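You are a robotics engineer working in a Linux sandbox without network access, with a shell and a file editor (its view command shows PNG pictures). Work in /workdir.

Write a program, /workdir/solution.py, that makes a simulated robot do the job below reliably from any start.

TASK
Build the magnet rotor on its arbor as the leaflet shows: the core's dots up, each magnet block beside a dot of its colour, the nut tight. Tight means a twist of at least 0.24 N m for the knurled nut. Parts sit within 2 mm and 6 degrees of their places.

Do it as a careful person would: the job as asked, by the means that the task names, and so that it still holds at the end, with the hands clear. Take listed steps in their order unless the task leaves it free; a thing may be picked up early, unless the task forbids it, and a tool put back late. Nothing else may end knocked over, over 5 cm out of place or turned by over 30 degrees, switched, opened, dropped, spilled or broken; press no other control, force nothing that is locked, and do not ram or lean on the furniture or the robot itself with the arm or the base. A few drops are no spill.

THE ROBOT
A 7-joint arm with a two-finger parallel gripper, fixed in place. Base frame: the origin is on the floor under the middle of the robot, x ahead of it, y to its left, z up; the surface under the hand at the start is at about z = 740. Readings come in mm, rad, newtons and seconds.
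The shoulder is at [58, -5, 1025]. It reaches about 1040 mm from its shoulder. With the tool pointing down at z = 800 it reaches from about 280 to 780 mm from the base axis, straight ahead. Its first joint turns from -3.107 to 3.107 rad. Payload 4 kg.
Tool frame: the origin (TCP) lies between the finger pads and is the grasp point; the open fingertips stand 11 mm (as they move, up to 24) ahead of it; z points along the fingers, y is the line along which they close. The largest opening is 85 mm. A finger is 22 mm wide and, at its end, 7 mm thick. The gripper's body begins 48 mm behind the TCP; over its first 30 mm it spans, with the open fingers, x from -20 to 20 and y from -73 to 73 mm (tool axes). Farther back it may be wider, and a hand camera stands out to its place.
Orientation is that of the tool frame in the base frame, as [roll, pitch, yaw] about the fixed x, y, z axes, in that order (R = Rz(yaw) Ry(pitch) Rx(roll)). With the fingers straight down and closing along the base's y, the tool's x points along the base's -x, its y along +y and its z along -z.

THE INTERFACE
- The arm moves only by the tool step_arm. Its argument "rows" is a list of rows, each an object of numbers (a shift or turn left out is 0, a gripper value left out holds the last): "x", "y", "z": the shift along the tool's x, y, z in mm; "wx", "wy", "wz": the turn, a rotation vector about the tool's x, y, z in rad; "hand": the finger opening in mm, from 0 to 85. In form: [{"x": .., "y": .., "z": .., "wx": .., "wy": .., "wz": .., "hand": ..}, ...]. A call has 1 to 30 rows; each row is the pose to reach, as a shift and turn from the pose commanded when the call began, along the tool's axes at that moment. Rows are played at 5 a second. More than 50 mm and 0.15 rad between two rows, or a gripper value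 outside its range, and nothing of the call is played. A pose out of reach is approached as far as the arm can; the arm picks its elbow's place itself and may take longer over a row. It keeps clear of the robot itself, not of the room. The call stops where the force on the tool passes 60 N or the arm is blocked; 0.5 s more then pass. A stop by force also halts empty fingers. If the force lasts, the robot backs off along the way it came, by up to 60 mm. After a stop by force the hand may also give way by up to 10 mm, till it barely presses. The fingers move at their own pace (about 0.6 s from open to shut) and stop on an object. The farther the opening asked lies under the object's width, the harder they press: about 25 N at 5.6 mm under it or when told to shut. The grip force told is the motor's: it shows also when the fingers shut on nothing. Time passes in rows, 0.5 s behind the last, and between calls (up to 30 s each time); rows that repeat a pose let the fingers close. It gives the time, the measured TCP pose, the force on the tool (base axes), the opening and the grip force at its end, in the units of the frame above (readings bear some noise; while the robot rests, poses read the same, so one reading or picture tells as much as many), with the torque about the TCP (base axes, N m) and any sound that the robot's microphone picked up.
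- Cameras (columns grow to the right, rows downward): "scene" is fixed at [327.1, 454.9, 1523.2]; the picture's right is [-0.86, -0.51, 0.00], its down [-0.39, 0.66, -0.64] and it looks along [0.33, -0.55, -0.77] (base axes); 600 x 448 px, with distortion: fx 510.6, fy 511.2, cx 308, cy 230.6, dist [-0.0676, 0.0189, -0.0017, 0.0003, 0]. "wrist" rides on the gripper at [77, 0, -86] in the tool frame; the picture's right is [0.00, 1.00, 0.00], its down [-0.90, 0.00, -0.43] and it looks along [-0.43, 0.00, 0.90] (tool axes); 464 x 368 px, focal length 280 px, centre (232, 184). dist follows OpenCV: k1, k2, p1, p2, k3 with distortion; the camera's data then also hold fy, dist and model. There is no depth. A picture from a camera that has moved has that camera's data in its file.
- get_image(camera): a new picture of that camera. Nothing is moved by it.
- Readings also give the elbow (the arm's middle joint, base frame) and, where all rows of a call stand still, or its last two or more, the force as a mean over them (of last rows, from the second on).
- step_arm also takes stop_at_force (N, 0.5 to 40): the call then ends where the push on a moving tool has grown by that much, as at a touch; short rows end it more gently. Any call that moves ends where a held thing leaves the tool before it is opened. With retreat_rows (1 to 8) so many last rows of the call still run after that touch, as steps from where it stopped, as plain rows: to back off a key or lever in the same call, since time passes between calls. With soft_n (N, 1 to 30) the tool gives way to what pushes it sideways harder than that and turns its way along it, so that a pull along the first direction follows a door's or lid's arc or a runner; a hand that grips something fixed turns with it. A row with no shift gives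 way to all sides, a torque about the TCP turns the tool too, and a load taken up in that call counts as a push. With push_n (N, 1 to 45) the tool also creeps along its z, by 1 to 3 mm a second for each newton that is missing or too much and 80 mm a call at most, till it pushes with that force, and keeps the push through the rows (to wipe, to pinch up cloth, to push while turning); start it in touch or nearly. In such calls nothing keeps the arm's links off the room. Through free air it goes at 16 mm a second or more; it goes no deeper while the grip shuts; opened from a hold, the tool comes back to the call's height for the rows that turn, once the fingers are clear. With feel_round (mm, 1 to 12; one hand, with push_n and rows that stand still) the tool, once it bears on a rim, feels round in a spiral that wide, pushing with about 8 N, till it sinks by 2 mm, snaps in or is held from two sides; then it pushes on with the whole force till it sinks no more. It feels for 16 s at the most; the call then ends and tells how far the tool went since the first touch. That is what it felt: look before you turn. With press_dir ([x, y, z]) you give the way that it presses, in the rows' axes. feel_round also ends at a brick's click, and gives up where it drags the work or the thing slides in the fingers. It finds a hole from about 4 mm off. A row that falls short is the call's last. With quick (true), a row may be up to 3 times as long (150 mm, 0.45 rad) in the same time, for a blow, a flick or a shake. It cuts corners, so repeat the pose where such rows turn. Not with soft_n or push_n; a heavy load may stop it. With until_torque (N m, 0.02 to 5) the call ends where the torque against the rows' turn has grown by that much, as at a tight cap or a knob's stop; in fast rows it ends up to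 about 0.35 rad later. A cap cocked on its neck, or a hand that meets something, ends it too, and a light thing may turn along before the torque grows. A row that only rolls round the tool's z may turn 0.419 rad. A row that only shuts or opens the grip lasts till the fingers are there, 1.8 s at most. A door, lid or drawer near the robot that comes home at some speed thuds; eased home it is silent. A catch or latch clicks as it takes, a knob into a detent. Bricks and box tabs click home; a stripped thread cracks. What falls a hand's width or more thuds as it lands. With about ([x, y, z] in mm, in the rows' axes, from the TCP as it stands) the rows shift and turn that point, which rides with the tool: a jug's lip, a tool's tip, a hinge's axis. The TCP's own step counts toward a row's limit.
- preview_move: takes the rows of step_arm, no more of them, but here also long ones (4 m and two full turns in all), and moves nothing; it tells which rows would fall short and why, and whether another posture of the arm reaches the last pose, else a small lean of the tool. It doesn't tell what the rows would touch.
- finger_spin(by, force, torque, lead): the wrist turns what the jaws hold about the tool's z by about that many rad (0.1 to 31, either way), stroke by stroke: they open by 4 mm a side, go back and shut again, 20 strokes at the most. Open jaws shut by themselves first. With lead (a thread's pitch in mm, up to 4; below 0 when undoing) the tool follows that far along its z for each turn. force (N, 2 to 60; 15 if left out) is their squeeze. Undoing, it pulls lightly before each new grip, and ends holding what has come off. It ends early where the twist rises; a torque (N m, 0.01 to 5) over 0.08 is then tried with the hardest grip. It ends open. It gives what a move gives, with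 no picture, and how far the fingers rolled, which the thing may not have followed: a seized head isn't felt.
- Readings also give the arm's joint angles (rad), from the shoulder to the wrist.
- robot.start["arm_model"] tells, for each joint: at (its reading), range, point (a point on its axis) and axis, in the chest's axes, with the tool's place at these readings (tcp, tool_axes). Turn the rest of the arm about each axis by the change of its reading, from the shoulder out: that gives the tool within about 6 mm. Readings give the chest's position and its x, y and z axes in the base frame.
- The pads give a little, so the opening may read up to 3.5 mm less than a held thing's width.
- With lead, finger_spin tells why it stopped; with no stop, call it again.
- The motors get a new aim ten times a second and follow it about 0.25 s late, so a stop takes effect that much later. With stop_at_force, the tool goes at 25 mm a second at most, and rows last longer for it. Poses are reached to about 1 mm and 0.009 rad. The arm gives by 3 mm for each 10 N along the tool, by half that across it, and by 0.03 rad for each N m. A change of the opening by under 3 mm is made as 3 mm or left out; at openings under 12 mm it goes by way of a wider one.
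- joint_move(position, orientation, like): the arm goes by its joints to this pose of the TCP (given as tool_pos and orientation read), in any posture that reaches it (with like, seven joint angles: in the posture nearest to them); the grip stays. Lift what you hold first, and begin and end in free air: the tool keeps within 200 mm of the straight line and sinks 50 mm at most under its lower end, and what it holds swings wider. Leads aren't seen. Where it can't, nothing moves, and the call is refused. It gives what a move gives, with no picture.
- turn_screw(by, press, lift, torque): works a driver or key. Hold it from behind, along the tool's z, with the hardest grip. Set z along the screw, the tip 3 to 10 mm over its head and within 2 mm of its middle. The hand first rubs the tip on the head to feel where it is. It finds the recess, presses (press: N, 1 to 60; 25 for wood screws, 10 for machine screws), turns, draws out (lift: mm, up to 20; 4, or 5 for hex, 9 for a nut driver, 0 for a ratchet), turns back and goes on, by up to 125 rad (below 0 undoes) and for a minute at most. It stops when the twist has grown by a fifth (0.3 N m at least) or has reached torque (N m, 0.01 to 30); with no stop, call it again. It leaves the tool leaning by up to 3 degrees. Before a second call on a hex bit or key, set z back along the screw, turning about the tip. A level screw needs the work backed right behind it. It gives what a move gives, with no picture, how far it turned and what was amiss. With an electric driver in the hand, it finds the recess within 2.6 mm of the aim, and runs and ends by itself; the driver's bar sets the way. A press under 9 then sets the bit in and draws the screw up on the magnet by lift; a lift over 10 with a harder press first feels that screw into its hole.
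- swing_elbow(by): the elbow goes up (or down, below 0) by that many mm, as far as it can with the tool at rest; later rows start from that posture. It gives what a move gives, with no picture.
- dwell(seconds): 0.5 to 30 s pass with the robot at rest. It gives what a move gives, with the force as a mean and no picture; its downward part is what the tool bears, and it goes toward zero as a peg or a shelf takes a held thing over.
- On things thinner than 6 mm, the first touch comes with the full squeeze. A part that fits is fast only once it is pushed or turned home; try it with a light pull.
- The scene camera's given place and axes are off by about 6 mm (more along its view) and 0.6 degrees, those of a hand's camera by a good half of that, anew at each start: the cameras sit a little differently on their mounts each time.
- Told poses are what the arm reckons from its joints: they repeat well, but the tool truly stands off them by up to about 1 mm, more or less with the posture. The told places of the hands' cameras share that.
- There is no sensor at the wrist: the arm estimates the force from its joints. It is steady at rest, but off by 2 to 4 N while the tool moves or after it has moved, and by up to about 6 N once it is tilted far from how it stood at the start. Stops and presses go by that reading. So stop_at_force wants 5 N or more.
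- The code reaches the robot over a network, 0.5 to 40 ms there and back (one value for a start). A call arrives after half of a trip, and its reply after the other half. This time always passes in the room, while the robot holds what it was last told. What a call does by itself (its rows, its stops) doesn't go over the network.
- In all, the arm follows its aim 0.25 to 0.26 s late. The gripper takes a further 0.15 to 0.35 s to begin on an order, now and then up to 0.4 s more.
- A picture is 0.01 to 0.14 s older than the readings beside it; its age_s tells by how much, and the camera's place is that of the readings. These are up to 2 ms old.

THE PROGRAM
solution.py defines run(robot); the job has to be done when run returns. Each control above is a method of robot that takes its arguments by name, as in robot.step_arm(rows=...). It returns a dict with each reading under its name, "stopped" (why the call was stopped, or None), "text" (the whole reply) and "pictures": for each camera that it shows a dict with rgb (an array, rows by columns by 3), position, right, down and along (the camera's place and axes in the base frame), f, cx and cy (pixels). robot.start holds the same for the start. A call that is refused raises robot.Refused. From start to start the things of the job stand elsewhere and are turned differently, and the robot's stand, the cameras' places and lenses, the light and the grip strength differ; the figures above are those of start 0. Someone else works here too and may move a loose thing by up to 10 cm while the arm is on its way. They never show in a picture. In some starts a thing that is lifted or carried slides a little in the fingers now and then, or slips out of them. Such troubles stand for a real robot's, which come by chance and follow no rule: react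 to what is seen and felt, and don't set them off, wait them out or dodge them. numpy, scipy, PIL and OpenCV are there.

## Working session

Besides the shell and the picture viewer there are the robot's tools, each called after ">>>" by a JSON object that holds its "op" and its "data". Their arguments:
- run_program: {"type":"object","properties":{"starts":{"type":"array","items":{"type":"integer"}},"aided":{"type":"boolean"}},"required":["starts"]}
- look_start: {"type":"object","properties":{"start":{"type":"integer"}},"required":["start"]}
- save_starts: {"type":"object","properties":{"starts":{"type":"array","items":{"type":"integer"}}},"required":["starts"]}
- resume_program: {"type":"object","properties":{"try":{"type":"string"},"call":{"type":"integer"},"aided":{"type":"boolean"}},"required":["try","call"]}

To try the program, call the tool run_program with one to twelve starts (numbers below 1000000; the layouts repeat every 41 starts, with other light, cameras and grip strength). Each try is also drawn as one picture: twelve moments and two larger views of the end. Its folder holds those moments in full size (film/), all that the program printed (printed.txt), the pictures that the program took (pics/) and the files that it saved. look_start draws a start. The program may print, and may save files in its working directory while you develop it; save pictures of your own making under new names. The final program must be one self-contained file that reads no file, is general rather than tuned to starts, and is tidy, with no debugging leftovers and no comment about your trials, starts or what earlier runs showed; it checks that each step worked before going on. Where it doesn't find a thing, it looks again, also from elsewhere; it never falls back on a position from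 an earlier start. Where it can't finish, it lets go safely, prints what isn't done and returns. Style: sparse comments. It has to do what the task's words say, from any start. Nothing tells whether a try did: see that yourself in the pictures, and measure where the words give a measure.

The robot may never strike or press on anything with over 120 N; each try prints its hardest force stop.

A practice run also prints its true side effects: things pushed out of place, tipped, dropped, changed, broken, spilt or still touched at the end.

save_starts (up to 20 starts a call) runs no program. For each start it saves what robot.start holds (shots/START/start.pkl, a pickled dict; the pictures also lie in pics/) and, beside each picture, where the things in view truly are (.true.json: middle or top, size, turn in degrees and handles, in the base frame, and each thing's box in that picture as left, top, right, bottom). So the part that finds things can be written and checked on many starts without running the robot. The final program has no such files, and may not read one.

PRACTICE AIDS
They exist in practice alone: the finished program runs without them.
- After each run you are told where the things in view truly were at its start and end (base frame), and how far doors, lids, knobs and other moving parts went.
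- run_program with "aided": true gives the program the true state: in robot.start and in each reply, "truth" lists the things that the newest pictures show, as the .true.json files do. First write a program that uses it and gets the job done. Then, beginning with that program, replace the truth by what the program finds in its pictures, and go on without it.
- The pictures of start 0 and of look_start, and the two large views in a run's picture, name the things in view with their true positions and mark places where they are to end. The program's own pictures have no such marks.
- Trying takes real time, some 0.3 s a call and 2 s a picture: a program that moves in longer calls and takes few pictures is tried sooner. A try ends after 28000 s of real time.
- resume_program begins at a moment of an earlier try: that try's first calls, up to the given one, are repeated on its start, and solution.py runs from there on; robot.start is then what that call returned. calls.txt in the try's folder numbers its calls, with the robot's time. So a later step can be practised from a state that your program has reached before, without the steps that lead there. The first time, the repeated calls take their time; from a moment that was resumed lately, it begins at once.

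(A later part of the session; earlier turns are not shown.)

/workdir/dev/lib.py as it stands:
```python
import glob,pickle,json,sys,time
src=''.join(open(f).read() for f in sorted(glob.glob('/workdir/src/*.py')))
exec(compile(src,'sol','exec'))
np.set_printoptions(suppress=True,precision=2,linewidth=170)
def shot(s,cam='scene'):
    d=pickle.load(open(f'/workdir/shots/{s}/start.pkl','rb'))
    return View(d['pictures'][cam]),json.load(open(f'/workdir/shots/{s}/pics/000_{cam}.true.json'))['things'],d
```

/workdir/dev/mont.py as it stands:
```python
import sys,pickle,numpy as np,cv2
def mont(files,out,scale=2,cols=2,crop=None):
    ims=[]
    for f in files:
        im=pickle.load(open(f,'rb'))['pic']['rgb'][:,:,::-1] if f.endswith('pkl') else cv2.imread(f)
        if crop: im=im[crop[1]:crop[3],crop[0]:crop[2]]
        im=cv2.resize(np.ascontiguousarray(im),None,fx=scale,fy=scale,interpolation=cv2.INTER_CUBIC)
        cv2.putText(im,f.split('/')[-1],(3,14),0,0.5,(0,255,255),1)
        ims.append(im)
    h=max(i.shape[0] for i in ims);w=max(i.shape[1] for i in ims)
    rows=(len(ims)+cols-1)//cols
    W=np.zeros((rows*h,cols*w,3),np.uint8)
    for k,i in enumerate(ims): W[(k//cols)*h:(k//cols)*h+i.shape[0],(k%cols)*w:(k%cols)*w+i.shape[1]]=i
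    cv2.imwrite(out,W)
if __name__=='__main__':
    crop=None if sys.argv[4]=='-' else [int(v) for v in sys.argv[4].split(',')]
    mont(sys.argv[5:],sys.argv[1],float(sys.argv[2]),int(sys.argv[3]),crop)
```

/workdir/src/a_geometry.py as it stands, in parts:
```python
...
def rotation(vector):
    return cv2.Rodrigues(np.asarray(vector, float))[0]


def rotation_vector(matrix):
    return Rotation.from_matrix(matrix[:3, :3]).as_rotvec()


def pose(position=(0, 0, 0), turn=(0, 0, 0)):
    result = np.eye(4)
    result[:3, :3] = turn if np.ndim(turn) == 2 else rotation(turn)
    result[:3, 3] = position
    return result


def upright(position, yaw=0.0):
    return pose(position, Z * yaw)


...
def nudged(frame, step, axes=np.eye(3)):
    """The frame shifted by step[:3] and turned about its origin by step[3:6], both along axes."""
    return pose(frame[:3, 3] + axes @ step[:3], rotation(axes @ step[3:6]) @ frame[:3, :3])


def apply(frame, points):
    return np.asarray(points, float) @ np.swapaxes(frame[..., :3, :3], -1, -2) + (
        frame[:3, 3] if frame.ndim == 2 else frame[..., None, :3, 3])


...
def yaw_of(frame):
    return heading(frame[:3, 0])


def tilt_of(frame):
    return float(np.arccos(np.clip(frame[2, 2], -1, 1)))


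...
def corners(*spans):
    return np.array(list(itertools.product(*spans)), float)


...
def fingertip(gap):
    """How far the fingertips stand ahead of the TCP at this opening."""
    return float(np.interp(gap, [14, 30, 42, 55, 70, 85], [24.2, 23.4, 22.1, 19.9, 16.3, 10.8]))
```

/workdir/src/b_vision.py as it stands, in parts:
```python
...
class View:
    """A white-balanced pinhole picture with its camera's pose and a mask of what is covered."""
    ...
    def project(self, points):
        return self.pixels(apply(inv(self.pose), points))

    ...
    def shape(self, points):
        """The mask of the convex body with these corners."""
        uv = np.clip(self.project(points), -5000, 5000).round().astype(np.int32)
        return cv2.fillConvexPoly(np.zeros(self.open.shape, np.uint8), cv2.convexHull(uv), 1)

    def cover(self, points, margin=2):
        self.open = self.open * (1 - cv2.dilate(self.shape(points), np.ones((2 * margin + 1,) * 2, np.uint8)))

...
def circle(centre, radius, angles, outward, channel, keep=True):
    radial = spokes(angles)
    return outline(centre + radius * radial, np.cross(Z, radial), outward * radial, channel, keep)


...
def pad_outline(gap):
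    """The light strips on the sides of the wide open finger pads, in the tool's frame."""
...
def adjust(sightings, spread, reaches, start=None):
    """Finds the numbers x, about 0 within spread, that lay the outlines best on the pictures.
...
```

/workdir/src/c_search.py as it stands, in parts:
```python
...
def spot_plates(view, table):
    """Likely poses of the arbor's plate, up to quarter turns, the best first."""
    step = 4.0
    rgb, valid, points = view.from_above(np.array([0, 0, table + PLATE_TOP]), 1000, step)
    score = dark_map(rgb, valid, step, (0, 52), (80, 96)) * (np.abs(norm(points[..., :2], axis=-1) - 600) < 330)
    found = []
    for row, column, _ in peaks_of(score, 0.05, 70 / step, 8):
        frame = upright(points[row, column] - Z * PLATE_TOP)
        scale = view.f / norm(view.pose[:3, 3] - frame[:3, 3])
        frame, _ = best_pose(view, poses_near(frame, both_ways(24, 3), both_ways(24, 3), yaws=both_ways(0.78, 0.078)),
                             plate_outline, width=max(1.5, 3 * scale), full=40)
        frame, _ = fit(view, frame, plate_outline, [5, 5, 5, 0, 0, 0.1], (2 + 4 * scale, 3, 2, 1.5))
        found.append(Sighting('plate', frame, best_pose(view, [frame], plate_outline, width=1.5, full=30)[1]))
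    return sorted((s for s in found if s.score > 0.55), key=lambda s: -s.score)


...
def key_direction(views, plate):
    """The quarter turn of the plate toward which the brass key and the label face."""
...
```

View /workdir/start0/pics/000_scene.png

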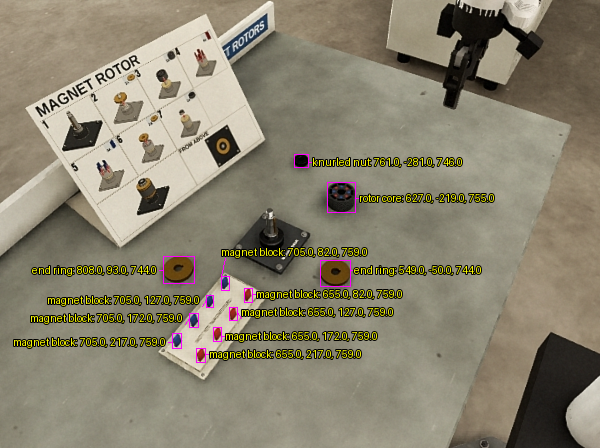

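```bash
cd /workdir; ls runs/007_start4 runs/009_start4 runs/008_start4 runs/005_start4 runs/004_start0 | tr '\n' ' '; echo; cat dev/ex6.py; nproc; free -g; cat shots/12/pics/000_scene.true.json | head -c 1500
```

```text
runs/004_start0: arb.pkl arb90.pkl arb_far.pkl arbm90.pkl arbv.pkl calls.txt core.pkl core_far.pkl corev.pkl film film.png nut.pkl pics printed.txt ring.pkl ring_far.pkl ring_far2.pkl scene.pkl solution.py tray.pkl tray_far.pkl  runs/005_start4: a_0.pkl a_1.pkl a_2.pkl a_3.pkl a_4.pkl a_5.pkl a_6.pkl a_7.pkl a_far.pkl at_0.pkl at_1.pkl at_2.pkl at_3.pkl at_4.pkl at_5.pkl at_6.pkl at_7.pkl at_8.pkl at_9.pkl calls.txt film film.png h0.pkl h14.pkl h20.pkl h30.pkl h55.pkl h70.pkl h85.pkl pics printed.txt scene1.pkl solution.py t_0.pkl t_1.pkl t_2.pkl t_3.pkl t_4.pkl t_5.pkl t_far.pkl  runs/007_start4: c_above.pkl c_done.pkl c_grip.pkl c_lift.pkl c_over.pkl c_pre.pkl c_seat.pkl calls.txt film film.png hand0.pkl hand1.pkl hand2.pkl hand3.pkl hand4.pkl pics printed.txt r_above.pkl r_done.pkl r_grip.pkl r_lift.pkl r_over.pkl r_pre.pkl r_seat.pkl solution.py  runs/008_start4: calls.txt film film.png m_above.pkl m_done.pkl m_grip.pkl m_hover211.5.pkl m_hover291.1.pkl m_in.pkl m_lift.pkl m_over.pkl m_pre.pkl m_rel.pkl n_above.pkl n_done.pkl n_grip.pkl n_hover322.7.pkl n_hover415.0.pkl n_in.pkl n_lift.pkl n_over.pkl n_pre.pkl n_rel.pkl pics printed.txt solution.py  runs/009_start4: calls.txt film film.png m0_done.pkl m0_grip.pkl m0_hover.pkl m0_in.pkl m0_over.pkl m0_over2.pkl m0_rel.pkl m1_done.pkl m1_grip.pkl m1_hover.pkl m1_in.pkl m1_over.pkl m1_over2.pkl m1_rel.pkl m2_done.pkl m2_grip.pkl m2_hover.pkl m2_in.pkl m2_over.pkl m2_over2.pkl m2_rel.pkl n2_above.pkl n2_done.pkl n2_grip.pkl n2_hover.pkl n2_lift.pkl n2_on.pkl n2_over.pkl n2_pre.pkl n2_spin0.pkl n2_spin1.pkl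 n2_spin2.pkl n2_spin3.pkl n_above.pkl n_far.pkl n_grip.pkl n_lift.pkl n_pre.pkl pics printed.txt r_done.pkl r_far.pkl r_grip.pkl r_over.pkl r_pre.pkl r_seat.pkl solution.py 
def run(robot):
    a = Arm(robot)
    a.rel([{'z': -1.5}])
    A = np.array([640, 0, 740.])
    d = np.radians
    def settle(p, R, tol=0.3):
        a.go(p + [0, 0, 2.5], R)
        for k in range(6):
            a.go(p, R)
            if np.linalg.norm((a.meas()[0] - p)[:2]) < tol: break
            a.go(p + [0, 0, 2.5], R)
    def slot(ang): return A + 22.2 * np.array([np.cos(d(ang + .7)), np.sin(d(ang + .7)), 0])
    for k, (M, ang) in enumerate((([605, 132.3, 774.], 22.5), ([655, 132.3, 774.], -22.5), ([655, 177.3, 774.], 67.5))):
        M = np.array(M)
        a.go(M + [0, 0, 120], Rt(0), hand=26); a.go(M + [0, 0, 40], Rt(0))
        settle(M + [0, 0, 15], Rt(0))
        a.rel([{'hand': 0}]); a.pic(f'm{k}_grip')
        a.go(M + [0, 0, 50], step=10)
        a.go(M + [0, 0, 130])
        S = slot(ang); R = Rt(d(ang + .7))
        a.go(S + [0, 0, 160], R); a.pic(f'm{k}_over')
        a.go(S + [0, 0, 145], R); a.pic(f'm{k}_over2')
        settle(S + [0, 0, 126] - R[:, 0] * 0.2, R); a.pic(f'm{k}_hover')
        a.rel([{'z': 2 * k} for k in range(1, 12)], stop_at_force=14); a.show('in'); a.pic(f'm{k}_in')
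        a.rel([{'hand': 22}]); a.pic(f'm{k}_rel')
        a.go(S + [0, 0, 150]); a.pic(f'm{k}_done')
    th0 = d(76)
    a.go([597, -301, 900], Rt(th0), hand=70); a.pic('r_far')
    a.go([597, -301, 762], step=20, stop_at_force=10); a.pic('r_pre')
    a.rel([{'hand': 0}]); a.pic('r_grip')
    a.go([597, -301, 900])
    a.go(A + [0, 0, 140], Rt(0)); a.pic('r_over')
    settle(A + [0, 0, 125], Rt(0))
    a.rel([{'z': 3 * k} for k in range(1, 12)], stop_at_force=12); a.show('seat'); a.pic('r_seat')
    a.rel([{'hand': 70}])
    a.go(A + [0, 0, 160]); a.pic('r_done')
    N = np.array([744, -344, 746.]); th = d(-26.7); R = Rt(th, 0.28)
    a.go(N - R[:, 2] * 150, R, hand=50); a.pic('n_far')
    a.go(N - R[:, 2] * 60, R); a.pic('n_above')
    a.go(N - R[:, 2] * 21.5, R, step=10, stop_at_force=10); a.show('nut down'); a.pic('n_pre')
    a.rel([{'hand': 0}]); a.show('grip'); a.pic('n_grip')
    a.go(N - R[:, 2] * 21.5 + [-20, 10, 60]); a.pic('n_lift')
    N2 = np.array([600, -200, 746.])
    a.go(N2 - R[:, 2] * 21.5 + [0, 0, 30]); a.go(N2 - R[:, 2] * 21.5 - [0, 0, 2], step=3, stop_at_force=7); a.show('set')
    a.rel([{'hand': 50}]); a.go(N2 + [0, 0, 60], Rt(0)); a.pic('n2_above')
    settle(N2 + [0, 0, 19], Rt(0)); a.pic('n2_pre')
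    a.rel([{'hand': 0}]); a.show('grip'); a.pic('n2_grip')
    a.go(N2 + [0, 0, 160]); a.pic('n2_lift')
    a.go(A + [0, 0, 150]); a.pic('n2_over')
    settle(A + [0, 0, 128], Rt(0)); a.pic('n2_hover')
    a.rel([{'z': 1.5 * k} for k in range(1, 8)], stop_at_force=7); a.show('on'); a.pic('n2_on')
    for k in range(4):
        a.last = robot.finger_spin(by=25, force=15, torque=0.4, lead=1.25); print(a.last['text'].split('\n')[-1], {k: v for k, v in a.last.items() if k not in ('text', 'truth', 'pictures', 'joint angles', 'elbow', 'chest axes', 'chest position')}); a.pic(f'n2_spin{k}')
        print([t for t in a.last['truth'] if 'nut' in t['name']])
    a.go(A + [0, 0, 170]); a.pic('n2_done')
2
               total        used        free      shared  buff/cache   available
Mem:               3           0           3           0           0           3
Swap:              0           0           0
{"time_s": 0.0, "things": [{"name": "rotor core", "centre": [727.0, -214.0, 755.0], "size": [58.0, 58.0, 30.0], "yaw": -100.0, "tilt": 0, "foot_top_z": [740.0, 770.0], "box": [372, 288, 408, 325]}, {"name": "end ring", "centre": [773.0, -400.0, 744.0], "size": [55.0, 55.0, 8.0], "yaw": -139.0, "tilt": 0, "foot_top_z": [740.0, 748.0], "box": [472, 352, 508, 385]}, {"name": "end ring", "centre": [782.0, -54.0, 744.0], "size": [55.0, 55.0, 8.0], "yaw": 149.0, "tilt": 0, "foot_top_z": [740.0, 748.0], "box": [339, 237, 369, 259]}, {"name": "magnet block", "centre": [655.0, 217.0, 759.0], "size": [5.0, 14.0, 30.0], "yaw": 0.0, "tilt": 0, "foot_top_z": [744.0, 774.0], "box": [223, 191, 229, 203]}, {"name": "magnet block", "centre": [705.0, 217.0, 759.0], "size": [5.0, 14.0, 30.0], "yaw": 0.0, "tilt": 0, "foot_top_z": [744.0, 774.0], "box": [244, 182, 250, 194]}, {"name": "magnet block",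 "centre": [655.0, 172.0, 759.0], "size": [5.0, 14.0, 30.0], "yaw": 0.0, "tilt": 0, "foot_top_z": [744.0, 774.0], "box": [234, 201, 240, 214]}, {"name": "magnet block", "centre": [705.0, 172.0, 759.0], "size": [5.0, 14.0, 30.0], "yaw": 0.0, "tilt": 0, "foot_top_z": [744.0, 774.0], "box": [255, 192, 261, 204]}, {"name": "magnet block", "centre": [655.0, 127.0, 759.0], "size": [5.0, 14.0, 30.0], "yaw": 0.0, "tilt": 0, "foot_top_z": [744.0, 774.0], "box": [246, 212, 252, 225]}, {"name": "magnet block", "centre": [705.0, 127.0, 759.0], "size": [5.0, 14.0, 30.0], "yaw": 0.0, "tilt": 0, "foot_top_z": [744.0
```

```bash
cd /workdir/dev; python3 mont.py ../pics/a.png 1 3 - ../runs/007_start4/{r_above,r_pre,r_over,c_above,c_over,c_done}.pkl ../runs/009_start4/{m1_grip,m1_over,m1_hover,n2_above,n2_over,n2_done}.pkl; python3 mont.py ../pics/b.png 1 3 - ../runs/005_start4/{a_0,a_1,a_2,a_far,t_0,t_far}.pkl
```

```text
(no output)
```

View /workdir/pics/a.png

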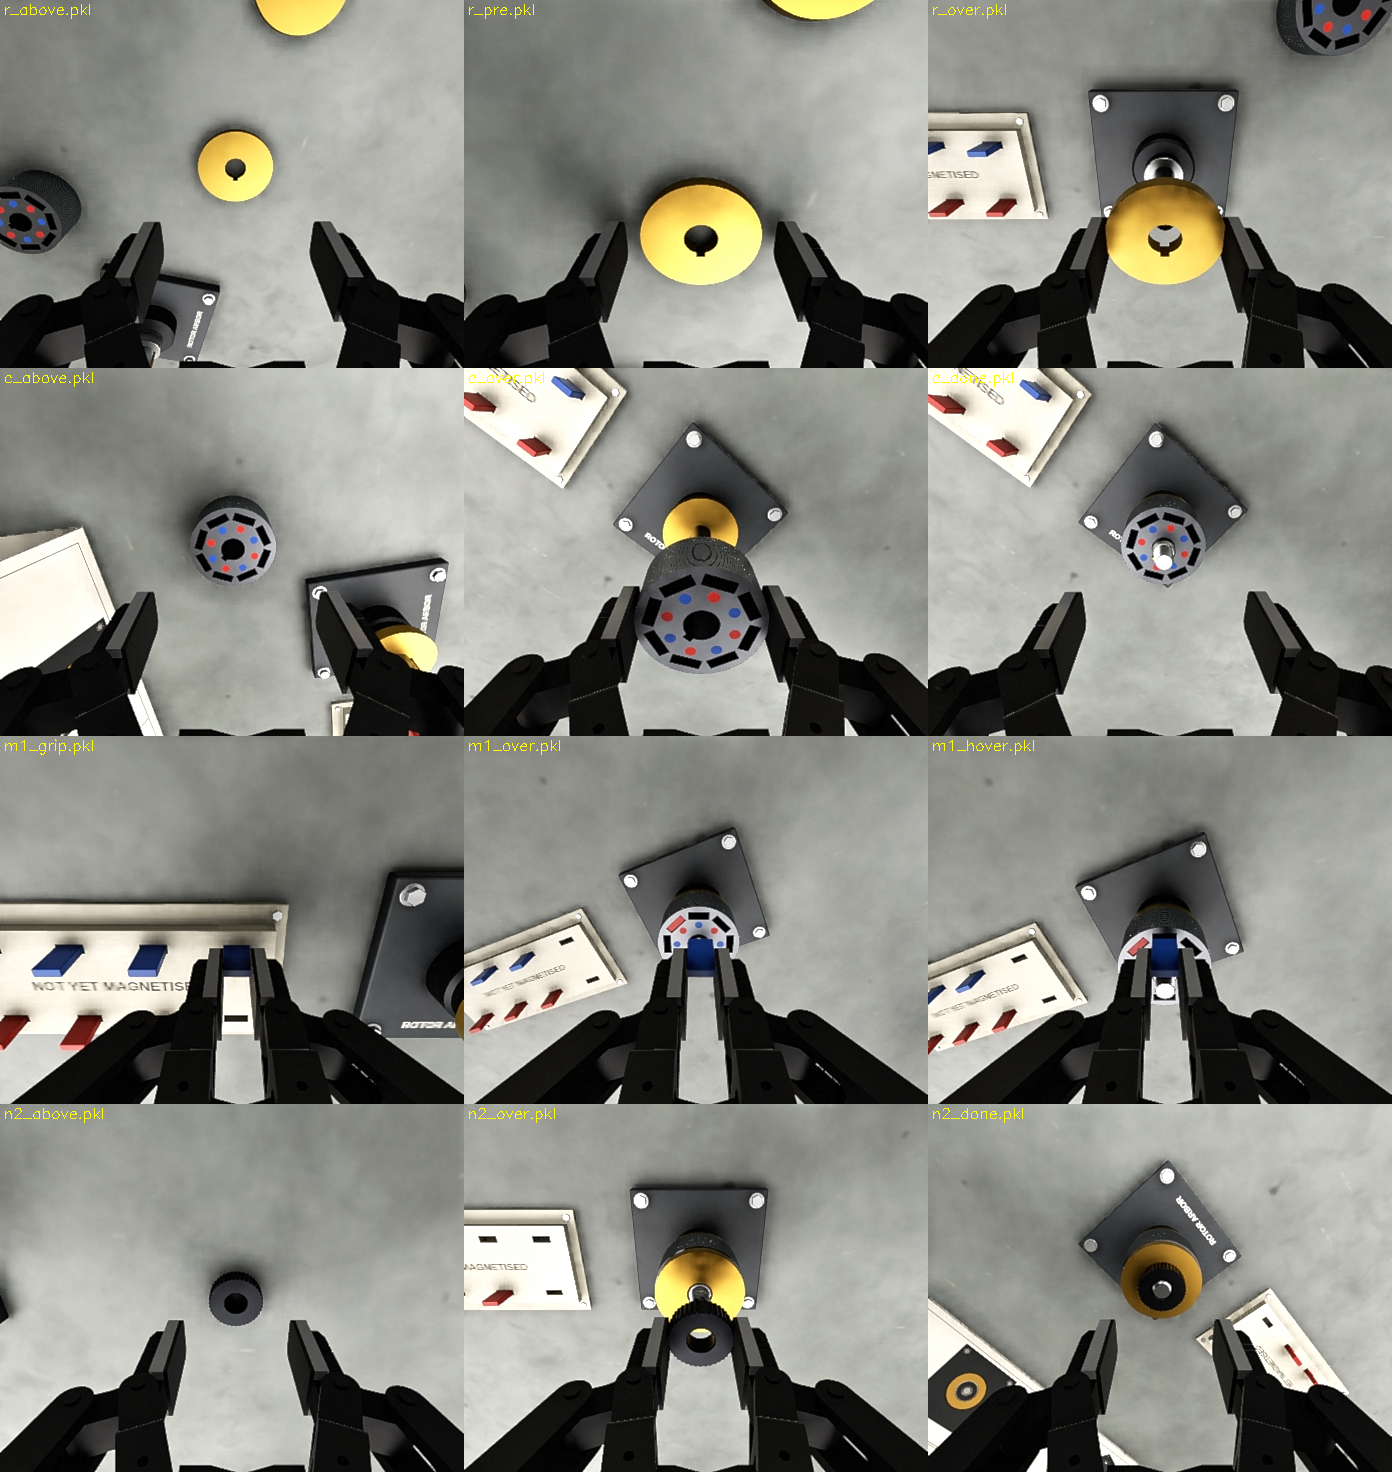

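View /workdir/pics/b.png

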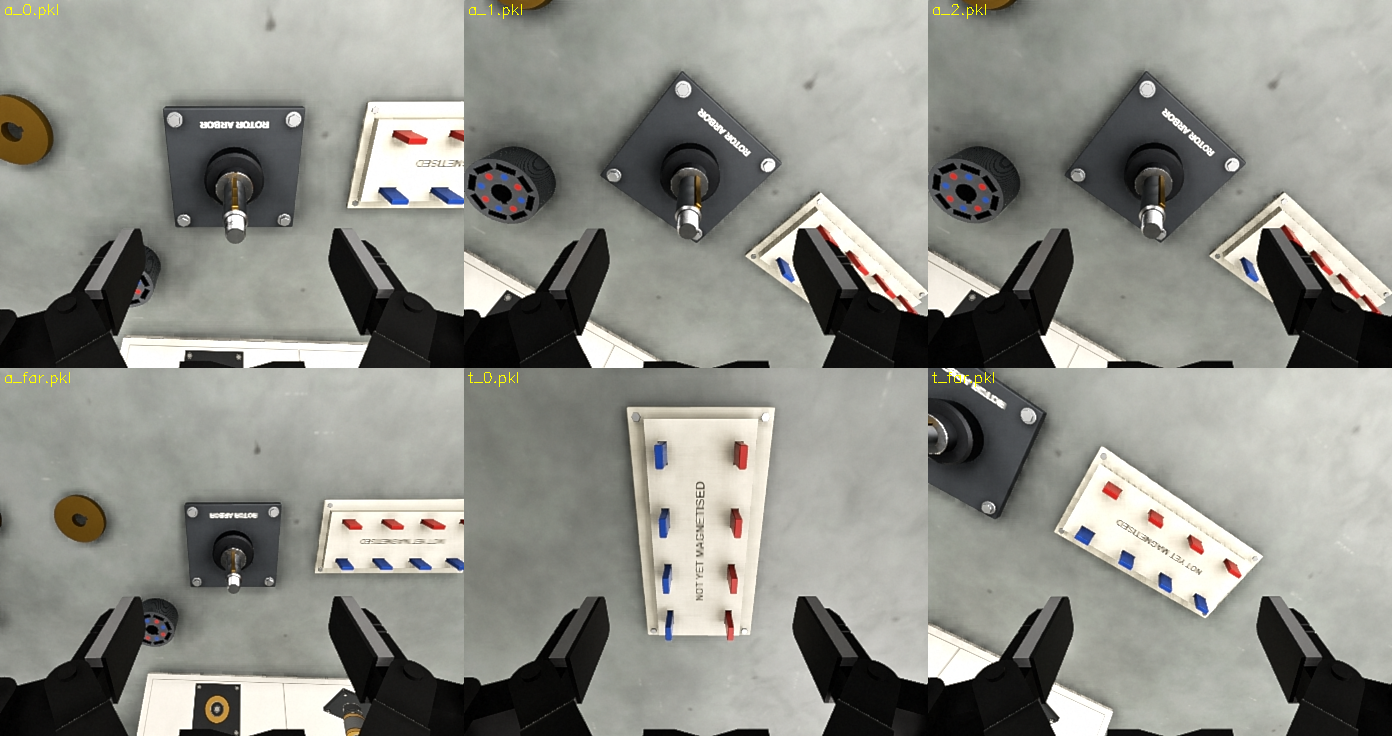

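```bash
cd /workdir; sed -i 's/if s.score > 0.55), key/if s.score > 0.3), key/' src/c_search.py; cd dev; timeout 550 python3 t_scene.py
```

```text
0 [np.float64(0.7)] [-18.  -6.   2.] leaf 0.97 [219. -45.   4.] -9 ring:0.73,0.70 core:1.32,0.78X,0.75X,0.74X,0.74X,0.74X nut:1.51,1.18X 0.8 0.3 0.7
1 [np.float64(0.74), np.float64(0.39), np.float64(0.36), np.float64(0.32)] [-1.  6. -3.] leaf 0.93 [209.  66.  10.] 2 ring:0.80,0.71 core:1.28,0.77X,0.76X,0.75X,0.73X,0.73X nut:1.52,0.53X,0.50X 0.7 0.3 0.7
2 [np.float64(0.68), np.float64(0.36), np.float64(0.35)] [  2. -14.   3.] leaf 0.95 [246.  33.  -2.] 0 ring:0.56,0.52 core:1.29,0.95X,0.75X,0.75X,0.73X,0.71X nut: 0.7 0.2 0.7
3 [np.float64(0.75), np.float64(0.47)] [ 3. -2. -4.] leaf 0.98 [223. -13.   6.] -6 ring:0.82,0.75 core:1.30,0.73X,0.73X,0.73X,0.71X,0.71X nut:1.53 0.8 0.3 0.7
4 [np.float64(0.76), np.float64(0.38), np.float64(0.38)] [ 9. -9. -0.] leaf 0.95 [226.  77.   5.] -3 ring:0.71,0.69 core:1.31,0.79X,0.79X,0.78X,0.76X,0.76X nut:1.44,0.75X,0.46X 0.8 0.3 0.7
5 [np.float64(0.69), np.float64(0.43), np.float64(0.36), np.float64(0.35), np.float64(0.33)] [-4. 12. -3.] leaf 0.95 [212. -40.   5.] 9 ring:0.83,0.75 core:1.33,0.76X,0.74X,0.74X,0.74X,0.72X nut:1.54,0.61X,0.46X 0.8 0.3 0.8
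6 [np.float64(0.75), np.float64(0.37), np.float64(0.33)] [-10.  32.  -3.] leaf 0.98 [216. -55.  16.] -3 ring:0.65,0.60 core:0.99,0.77X,0.76X,0.76X,0.75X,0.75X nut:1.34 0.8 0.3 0.9
7 [np.float64(0.71)] [ 6.  7. -4.] leaf 0.98 [197. -27.   9.] -2 ring:0.76,0.73 core:1.30,0.76X,0.75X,0.73X,0.71X,0.70X nut:1.54,0.56X 0.9 0.3 0.7
8 [np.float64(0.62), np.float64(0.57), np.float64(0.47), np.float64(0.36)] [ 3. -4.  3.] leaf 0.93 [157. 126.   4.] 3 ring:0.75,0.73 core:1.27,0.84X,0.84X,0.81X,0.79X,0.79X nut:1.55,0.90X,0.89X,0.69X,0.54X,0.53X 0.8 0.3 0.8
9 [np.float64(0.73), np.float64(0.33), np.float64(0.33), np.float64(0.31)] [ 0.  6. -2.] leaf 0.97 [194. -11.   9.] 8 ring:0.75,0.73 core:1.33,0.83X,0.78X,0.77X,0.75X,0.75X nut:1.52,0.67X,0.52X 0.8 0.3 0.8
10 [np.float64(0.69), np.float64(0.41), np.float64(0.39), np.float64(0.37)] [  5. -17.  -1.] leaf 0.93 [198.  65.  11.] -3 ring:0.80,0.57 core:1.29,0.76X,0.75X,0.75X,0.75X,0.72X nut:1.50 0.8 0.2 0.6
11 [np.float64(0.78), np.float64(0.42), np.float64(0.39)] [-11. -14.  -3.] leaf 0.99 [ 95. 111.  15.] 0 ring:0.80,0.69 core:1.27,0.80X,0.80X,0.80X,0.79X,0.77X nut:1.43 0.8 0.3 0.6
12 [np.float64(0.53), np.float64(0.44), np.float64(0.4), np.float64(0.36)] [ -1. -10.  -4.] leaf 0.93 [164. -36.   9.] -1 ring:0.78,0.64 core:1.30,0.75X,0.74X,0.72X nut:1.50 1.0 0.3 0.6
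13 [np.float64(0.84), np.float64(0.39), np.float64(0.32)] [-5. -1. -4.] leaf 0.97 [205.  -0.   9.] 3 ring:0.81,0.65 core:1.30,0.79X,0.74X,0.73X,0.73X,0.72X nut:1.51 0.8 0.3 0.7
14 [np.float64(0.54), np.float64(0.42), np.float64(0.37), np.float64(0.34), np.float64(0.31), np.float64(0.31)] [-15.  14.  -4.] leaf 0.95 [184. 114.   8.] -8 ring:0.78,0.73 core:1.32,0.76X,0.74X,0.74X,0.72X,0.72X nut:1.52,0.65X,0.59X,0.51X,0.47X,0.46X 0.8 0.3 0.7
15 [np.float64(0.88), np.float64(0.47)] [-3. -7. -8.] leaf 0.96 [220.  33.  11.] 6 ring:0.84,0.78 core:1.30,0.79X,0.79X,0.75X,0.74X,0.72X nut:1.54,0.95X,0.52X 0.9 0.4 0.7
16 [np.float64(0.76), np.float64(0.41)] [-7. 23. -5.] leaf 0.96 [125. 105.  10.] -17 ring:0.62 core:1.32,0.75X,0.73X,0.72X,0.71X,0.71X nut:1.52,0.76X 0.8 0.3 0.7
17 [np.float64(0.75), np.float64(0.36)] [-14.   2.  -4.] leaf 0.85 [214. -38.   8.] -1 ring:0.85,0.64 core:1.31,0.74X,0.72X,0.72X nut:1.54,0.98X,0.47X,0.47X 1.0 0.4 0.7
18 [np.float64(0.85), np.float64(0.33)] [6. 6. 6.] leaf 0.98 [183.  -9.   4.] -7 ring:0.84,0.72 core:1.31,0.75X,0.75X,0.73X,0.73X,0.72X nut:1.52,0.85X 0.9 0.5 0.7
19 [np.float64(0.79), np.float64(0.46), np.float64(0.45), np.float64(0.41), np.float64(0.31)] [ 5. -4. -3.] leaf 0.94 [192.  75.   6.] 2 ring:0.80,0.74 core:1.32,0.82X,0.80X,0.79X,0.78X,0.76X nut:1.53,0.73X,0.52X,0.49X,0.47X,0.46X 0.9 0.4 0.7
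20 [np.float64(0.75), np.float64(0.46), np.float64(0.45)] [ -9. -13.  -0.] leaf 0.9 [202. -47.   9.] 9 ring:0.70,0.64 core:1.28,0.90X,0.75X,0.74X,0.73X,0.72X nut:1.55,1.01X,0.74X,0.58X,0.56X 0.9 0.3 0.7
21 [np.float64(0.65), np.float64(0.51), np.float64(0.41), np.float64(0.39), np.float64(0.38), np.float64(0.32), np.float64(0.31)] [-10.  -3.  -1.] leaf 0.97 [210. -21.   4.] 9 ring:0.59,0.52 core:1.21,0.76X,0.72X,0.71X nut:1.44 0.9 0.3 0.7
22 [np.float64(0.75), np.float64(0.42), np.float64(0.32)] [-10.   4.  -2.] leaf 0.95 [165.  81.   8.] 10 ring:0.70,0.66 core:1.25,0.85X,0.79X,0.79X,0.79X,0.79X nut:1.40,0.82X,0.68X,0.49X,0.48X 0.9 0.3 0.7
23 [np.float64(0.78), np.float64(0.41), np.float64(0.38), np.float64(0.34)] [-8. -1. -4.] leaf 0.94 [170.  73.   9.] -8 ring:0.78,0.72 core:1.29,0.78X,0.78X,0.77X,0.76X,0.75X nut:1.55X,1.51,0.76X 0.9 0.3 0.7
24 [np.float64(0.77), np.float64(0.38)] [-4.  1.  0.] leaf 0.96 [211.  50.   4.] 2 ring:0.83,0.83 core:1.31,0.77X,0.76X,0.76X,0.75X,0.74X nut:1.54 0.9 0.4 0.7
25 [np.float64(0.75), np.float64(0.42), np.float64(0.37), np.float64(0.3)] [-7.  2.  3.] leaf 0.95 [206. -11.   3.] -6 ring:0.67,0.67 core:1.29,0.79X,0.78X,0.77X,0.75X,0.74X nut:1.43 0.8 0.3 0.7
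26 [np.float64(0.73), np.float64(0.34), np.float64(0.33)] [-5. -4.  5.] leaf 0.88 [219. -21.   1.] 5 ring:0.80,0.71 core:1.23,0.89X,0.75X,0.74X,0.73X,0.73X nut:1.48,0.78X,0.59X,0.54X 0.8 0.3 0.7
27 [np.float64(0.77), np.float64(0.41)] [10. -4.  3.] leaf 0.88 [145. 116.   2.] 12 ring:0.88,0.66 core:1.29,0.86X,0.77X,0.74X,0.74X,0.73X nut:1.48,0.84X,0.68X 0.8 0.3 0.7
28 [np.float64(0.74), np.float64(0.44), np.float64(0.3), np.float64(0.3)] [-10.  13.  -2.] leaf 0.97 [193.  56.   9.] 7 ring:0.76,0.68 core:1.30,0.81X,0.79X,0.79X,0.78X,0.77X nut:1.44 0.9 0.3 0.7
29 [np.float64(0.81), np.float64(0.37), np.float64(0.37)] [-4. -8. -0.] leaf 0.96 [218.   5.   5.] 4 ring:0.72,0.66 core:1.29,0.90X,0.73X,0.73X,0.73X,0.72X nut:1.52,0.53X 0.8 0.3 0.7
30 [np.float64(0.76)] [ 4. -1. -3.] leaf 0.93 [209.  -7.   6.] 3 ring:0.81,0.70 core:1.31,0.85X,0.79X,0.78X,0.78X,0.78X nut:1.49,0.63X,0.50X 0.8 0.3 0.7
31 [np.float64(0.71), np.float64(0.43), np.float64(0.38), np.float64(0.37)] [-4.  6. -3.] leaf 0.92 [167.  27.   9.] 1 ring:0.67,0.63 core:1.26,0.78X,0.78X,0.77X,0.76X,0.76X nut:1.48,0.80X 0.9 0.3 0.7
32 [np.float64(0.74), np.float64(0.39), np.float64(0.31), np.float64(0.3)] [ -2. -12.   0.] leaf 0.92 [164. 106.   1.] -5 ring:0.81,0.80 core:1.27,0.84X,0.77X,0.76X,0.75X,0.75X nut:1.48 0.8 0.3 0.7
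33 [np.float64(0.74), np.float64(0.42), np.float64(0.33)] [ 8.  3. -5.] leaf 0.89 [222. 108.   9.] 3 ring:0.88,0.81 core:1.31,0.85X,0.79X,0.78X,0.77X,0.77X nut:1.51,0.60X 0.8 0.4 0.7
34 [np.float64(0.87), np.float64(0.36)] [ 7.  8. -5.] leaf 0.95 [125.  73.   7.] 12 ring:0.80,0.63 core:1.33,0.81X,0.79X,0.75X,0.73X,0.73X nut:1.52 0.8 0.3 0.7
35 [np.float64(0.76), np.float64(0.36)] [-9.  5. -6.] leaf 0.96 [194.  63.  10.] 10 ring:0.92,0.73 core:1.25,0.75X,0.74X,0.72X,0.71X,0.71X nut:1.55,0.95X 0.9 0.6 0.9
36 [np.float64(0.73), np.float64(0.32)] [-4. -5.  2.] leaf 0.91 [204.  54.   5.] 3 ring:0.81,0.79 core:1.30,0.74X,0.74X,0.72X nut:1.54,0.67X 1.0 0.4 0.7
37 [np.float64(0.74), np.float64(0.42), np.float64(0.34), np.float64(0.31)] [ 1.  1. -6.] leaf 0.96 [175.  74.  11.] -1 ring:0.79,0.54 core:1.28,0.75X,0.75X,0.74X,0.74X,0.72X nut:1.54,0.86X 0.8 0.3 0.9
38 [np.float64(0.71), np.float64(0.63), np.float64(0.45), np.float64(0.33), np.float64(0.33), np.float64(0.31)] [ 9. 13.  4.] leaf 0.95 [206.  91.  -1.] -4 ring:0.69,0.63 core:1.20,0.78X,0.76X,0.76X,0.76X,0.75X nut:1.47,0.64X,0.56X 1.0 0.3 0.7
39 [np.float64(0.76), np.float64(0.41), np.float64(0.36), np.float64(0.33), np.float64(0.32)] [ 0. -6. -2.] leaf 0.97 [194. -21.   7.] -1 ring:0.61,0.56 core:1.30,0.77X,0.76X,0.76X,0.76X,0.76X nut:1.13,0.72X 0.9 0.4 0.7
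```

```bash
cd /workdir/dev; cat > t1.py <<'E'
from lib import *
M0=pose([77,0,-86],np.array([[0,-0.9026,-0.4305],[1,0,0],[0,-0.4305,0.9026]]))
L=pickle.load(open('layouts.pkl','rb'))
for s in list(range(0,40,3))+[1,11,25,37,38]:
    v,T,d=shot(s,'wrist')
    tool=pose(d['tool_pos'],Rotation.from_euler('xyz',d['orientation']).as_matrix())
    m=inv(tool)@v.pose
    print(s,m[:3,3],(rotation_vector(m@inv(M0))*1000).round(1),round(v.f,1),v.centre,d['pictures']['wrist'].get('dist'),d['chest position'],L[s][0],round(np.degrees(L[s][1])),d['tool_pos'])
print(d.keys()); print(d['arm_model'])
E
python3 t1.py
```

```text
0 [ 77.4    0.93 -85.2 ] [ 0.8  0.9 -2.1] 279.5 [232. 184.] None [-0.1, 0.1, 1024.8] [690. -50. 740.] 0 [456.8, -279.2, 1049.4]
3 [ 77.    -1.51 -85.2 ] [-0.3  0.5 -1.8] 279.5 [232. 184.] None [-0.0, -0.2, 1024.7] [640.  51. 740.] 0 [344.8, 304.1, 1071.8]
6 [ 75.73   0.52 -85.55] [ 0.5 -0.  -1.6] 279.5 [232. 184.] None [0.1, -0.1, 1024.8] [640.   1. 740.] 0 [497.8, -219.2, 1064.2]
9 [ 75.4   -0.61 -85.3 ] [-0.9 -0.5  0.3] 279.5 [232. 184.] None [-0.0, -0.1, 1025.0] [640. 101. 740.] 0 [291.4, 355.2, 1084.7]
12 [ 75.8   -0.41 -85.6 ] [ 1.  -1.7 -0.1] 279.5 [232. 184.] None [0.0, 0.1, 1024.9] [690. -50. 740.] 0 [450.4, 303.9, 1055.5]
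15 [ 77.53   1.23 -85.16] [-0.7 -0.3  2. ] 279.5 [232. 184.] None [0.1, -0.1, 1024.8] [690. 100. 740.] 0 [457.1, -50.8, 1088.5]
18 [ 76.9   -0.99 -85.7 ] [-1.1  1.   1.1] 279.5 [232. 184.] None [0.0, 0.0, 1024.8] [640.  50. 740.] 0 [440.1, -131.8, 1047.5]
21 [ 75.7   -0.51 -85.4 ] [1.4 1.8 0.7] 279.5 [232. 184.] None [0.1, 0.1, 1024.8] [660. 250. 740.] -180 [485.2, -244.4, 1035.4]
24 [ 78.07   0.2  -85.54] [ 0.  -1.4  0.6] 279.5 [232. 184.] None [0.1, 0.1, 1024.7] [690.   1. 740.] 0 [316.1, 333.7, 1102.2]
27 [ 77.31  -0.76 -85.78] [-0.  -1.8  0.7] 279.5 [232. 184.] None [0.1, -0.1, 1024.9] [690.   0. 740.] 0 [452.2, -81.4, 1073.0]
30 [ 78.     0.19 -85.6 ] [ 0.5  0.7 -0.9] 279.5 [232. 184.] None [0.0, -0.1, 1024.7] [690.   0. 740.] 0 [409.9, -236.2, 1108.9]
33 [ 77.6    0.72 -85.4 ] [-2.1  0.8  0.9] 279.5 [232. 184.] None [0.1, -0.0, 1024.8] [690.  50. 740.] 0 [405.3, 303.3, 1102.0]
36 [ 76.9    1.09 -85.5 ] [0.1 0.8 0.2] 279.5 [232. 184.] None [-0.0, -0.0, 1024.8] [690.   0. 740.] 0 [435.0, 189.2, 1078.1]
39 [ 76.11  -1.17 -84.38] [ 1.1 -0.1 -0.2] 279.5 [232. 184.] None [-0.1, -0.0, 1024.7] [690.  50. 740.] 0 [456.0, -58.9, 1052.5]
1 [ 75.3  -0.1 -85.5] [1.5 0.7 0.8] 279.5 [232. 184.] None [-0.0, -0.0, 1025.0] [660. 250. 740.] -180 [457.9, -248.3, 1072.3]
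11 [ 76.3    1.06 -85.4 ] [ 1.2  1.6 -1.5] 279.5 [232. 184.] None [-0.0, 0.1, 1024.9] [660. 250. 740.] -180 [432.8, 160.3, 1127.1]
25 [ 76.3   -0.88 -85.9 ] [0.3 1.1 1.1] 279.5 [232. 184.] None [0.1, 0.1, 1024.8] [ 150. -590.  740.] -90 [-28.0, -375.3, 1113.3]
37 [ 75.7   -0.27 -85.2 ] [1.6 1.  1.2] 279.5 [232. 184.] None [0.2, 0.1, 1025.0] [660. 150. 740.] -180 [441.6, 82.7, 1023.6]
38 [ 77.     0.99 -85.6 ] [-0.4  1.3 -0.3] 279.5 [232. 184.] None [0.2, 0.2, 1024.8] [660. 250. 740.] -180 [456.5, 52.3, 1054.5]
dict_keys(['stopped', 'text', 't', 'tool_pos', 'orientation', 'wrist_force', 'moment', 'finger_gap', 'grip_force', 'joint angles', 'elbow', 'chest position', 'chest axes', 'pictures', 'arm_model'])
{'at': [-0.62937, 0.41713, -1.11108, 1.54863, 0.37647, 1.41092, 2.63405], 'range': [[-3.05433, 3.05433], [-2.19911, 2.19911], [-3.05433, 3.05433], [0.03491, 2.53073], [-3.05433, 3.05433], [-2.04204, 2.04204], [-3.05433, 3.05433]], 'point': [[60.0, 0.0, -128.4], [56.8, -4.3, 0.0], [122.0, -59.7, 192.3], [188.3, -104.5, 387.0], [365.6, 1.0, 356.1], [456.8, 52.0, 339.2], [456.7, 52.2, 171.7]], 'axis': [[0.0, 0.0, 1.0], [0.5886, 0.8084, 0.0], [-0.3275, 0.2385, -0.9142], [-0.4012, 0.841, 0.3631], [-0.8625, -0.4803, 0.1595], [-0.4865, 0.8737, 0.0002], [0.0003, -0.0001, 1.0]], 'slides': [False, False, False, False, False, False, False], 'tcp': [456.6, 52.2, 29.7], 'tool_axes': [[-1.0, -0.0006, 0.0003], [-0.0006, 1.0, 0.0001], [-0.0003, 0.0001, -1.0]]}
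```

```bash
cd /workdir; cat > src/d_eye.py <<'E'


# ---------------------------------------------------------------- the hand's camera

MOUNT = pose([77, 0, -86], rotation(-0.445 * Y) @ rotation(np.pi / 2 * Z))
MOUNT_SPREAD = np.array([3, 3, 5, 0.008, 0.008, 0.008])


def finger_bodies(gap):
    """Corners of convex bodies that hold the fingers and the palm, in the tool's frame."""
    tip, half = fingertip(gap) - 3, gap / 2
    bodies = [corners((-20, 28), (-45, 45), (-75, -54))]
    for s in (1, -1):
        bodies += [corners((-11, 11), (s * half, s * (half + 8)), (tip, tip - 37)),
                   np.r_[corners((-13, 13), (s * (half + 2), s * (half + 14)), [tip - 22]),
                         corners((-19, 19), (s * 8, s * 76), [-70])]]
    return bodies


def calibrate(views, gap, mount, plate):
    """Finds how the camera sits on the hand, and the arbor's pose, from views of plate and finger pads."""
    def sightings(x):
        to_camera = inv(nudged(mount, x[:6], mount[:3, :3]))
        return ([(view, to_camera @ inv(view.tool) @ nudged(plate, x[6:]), plate_outline, False) for view in views]
                + [(view, to_camera, lambda eye: pad_outline(gap), True) for view in views[:2]])

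    x, shares = adjust(sightings, np.r_[MOUNT_SPREAD, 10, 10, 3, 0.002, 0.002, 0.05], (8, 6, 4, 2.5, 1.5, 1.5))
    return nudged(mount, x[:6], mount[:3, :3]), nudged(plate, x[6:]), shares[:len(views)]


class Eye:
    def __init__(self):
        self.mount, self.biases = MOUNT, []

    def view(self, picture, tool, gap):
        # The camera's told axes are finer than the tool's, but off by a constant turn.
        view = View(picture)
        hand = view.pose @ inv(MOUNT)
        self.biases.append(rotation_vector(hand @ inv(tool)))
        view.tool = pose(tool[:3, 3], rotation(-np.mean(self.biases, 0)) @ hand[:3, :3])
        view.pose = view.tool @ self.mount
        for body in finger_bodies(gap):
            view.cover(apply(view.tool, body), 3)
        return view
E
cat >> dev/lib.py <<'E'
def rec(eye,name):
    d=pickle.load(open(f'/workdir/runs/{name}.pkl','rb'))
    tool=pose(d['tool_pos'],Rotation.from_euler('xyz',d['orientation']).as_matrix())
    v=eye.view(d['pic'],tool,d['gap']); v.gap=d['gap']; v.truth=d.get('truth'); return v
def draw(v,items,scale=2,crop=None,mask=True,label=''):
    im=v.rgb[:,:,::-1].clip(0,255).astype(np.uint8).copy()
    if mask: im[(v.open<0.5)&(cv2.dilate(v.open,np.ones((3,3),np.uint8))>0.5)]=(255,0,255)
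    x0,y0,x1,y1=crop or (0,0,im.shape[1],im.shape[0])
    im=cv2.resize(im[y0:y1,x0:x1],None,fx=scale,fy=scale,interpolation=cv2.INTER_CUBIC)
    for frame,mk in items:
        e=mk(apply(inv(frame),v.pose[:3,3]))
        for u in v.project(apply(frame,e.points)):
            cv2.circle(im,tuple(np.round(((u-[x0,y0]+0.5)*scale-0.5)*16).astype(int).tolist()),14,(0,255,0),-1,cv2.LINE_AA,4)
    cv2.putText(im,label,(3,14),0,0.45,(0,255,255),1)
    return im
def tile(ims,cols,out='/workdir/pics/a.png'):
    h=max(i.shape[0] for i in ims);w=max(i.shape[1] for i in ims)
    W=np.zeros(((len(ims)+cols-1)//cols*h,cols*w,3),np.uint8)
    for k,i in enumerate(ims): W[(k//cols)*h:(k//cols)*h+i.shape[0],(k%cols)*w:(k%cols)*w+i.shape[1]]=i
    cv2.imwrite(out,W)
def pp(f): return f'{f[:3,3]} yaw {np.degrees(yaw_of(f)):.2f} tilt {np.degrees(tilt_of(f)):.2f}'
E
cd dev; cat > t2.py <<'E'
from lib import *
print(MOUNT)
for run,sets,A in (('005_start4',[['a_0','a_1','a_3','a_4','a_5','a_6','a_7','a_far'],['a_0','a_3','a_5'],['a_1','a_4','a_6','a_far'],['a_3','a_5','a_7'],['at_0','at_1','at_2','at_3','at_4','at_5','at_6','at_7']],[640,0,740]),('004_start0',[['arb','arb90','arbm90','arb_far']],[690,-50,740])):
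  for names in sets:
    eye=Eye(); vs=[rec(eye,run+'/'+n) for n in names]
    t=time.time()
    m,p,sh=calibrate(vs,vs[0].gap,eye.mount,upright(np.array(A)+[3,-2,0]))
    d=inv(MOUNT)@m
    print(names,[round(np.degrees(yaw_of(v.tool))) for v in vs],'\n  ',d[:3,3],rotation_vector(d)*1000,pp(p),np.round(sh,2),round(time.time()-t,2))
    for v in vs: v.pose=v.tool@m
    print('   key',np.degrees(yaw_of(key_direction(vs,p))))
    if len(names)==8 and names[0]=='a_0':
        np.save('mount4.npy',m); ims=[draw(v,[(p,plate_outline),(v.tool,lambda e:pad_outline(v.gap))]) for v in vs[:2]]
tile(ims,2)
E
python3 t2.py
```

```text
[[  0.    -0.9   -0.43  77.  ]
 [  1.     0.     0.     0.  ]
 [  0.    -0.43   0.9  -86.  ]
 [  0.     0.     0.     1.  ]]
['a_0', 'a_1', 'a_3', 'a_4', 'a_5', 'a_6', 'a_7', 'a_far'] [180, -139, -139, -139, 45, 90, 135, 180] 
   [-2.66  0.55 -6.2 ] [-0.51  3.97  0.93] [639.85  -0.35 739.7 ] yaw 0.06 tilt 0.03 [0.97 0.93 0.93 0.94 0.85 0.97 0.91 0.96] 0.1
   key -179.94204123470152
['a_0', 'a_3', 'a_5'] [180, -139, 45] 
   [-1.75  0.35 -5.91] [-0.77 -0.41  8.21] [639.85  -0.4  739.28] yaw -0.44 tilt 0.05 [0.96 0.93 0.85] 0.05
   key 179.56344030451905
['a_1', 'a_4', 'a_6', 'a_far'] [-139, -139, 90, 180] 
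   [-2.65  0.6  -6.21] [0.03 3.81 0.75] [639.78  -0.48 739.72] yaw 0.08 tilt 0.03 [0.93 0.94 0.96 0.97] 0.06
   key -179.91515238955307
['a_3', 'a_5', 'a_7'] [-139, 45, 135] 
   [5.61 0.8  0.73] [ 13.67 -35.42  51.27] [639.86  -0.85 731.73] yaw -3.43 tilt 0.06 [0.92 0.83 0.92] 0.05
   key 176.56643894732164
['at_0', 'at_1', 'at_2', 'at_3', 'at_4', 'at_5', 'at_6', 'at_7'] [90, 90, 90, 34, 0, -90, -90, -163] 
   [-2.57  0.61 -6.13] [0.28 3.28 1.08] [639.86  -0.24 739.49] yaw 0.02 tilt 0.08 [0.95 0.92 0.91 0.87 0.99 0.93 0.92 0.97] 0.1
   key -179.97743018788168
['arb', 'arb90', 'arbm90', 'arb_far'] [-180, -90, 141, -180] 
   [1.   2.07 5.08] [-4.9  -0.22 -0.38] [689.48 -50.17 739.61] yaw 0.11 tilt 0.11 [0.96 0.99 0.91 0.98] 0.06
   key -179.8863998955855
```

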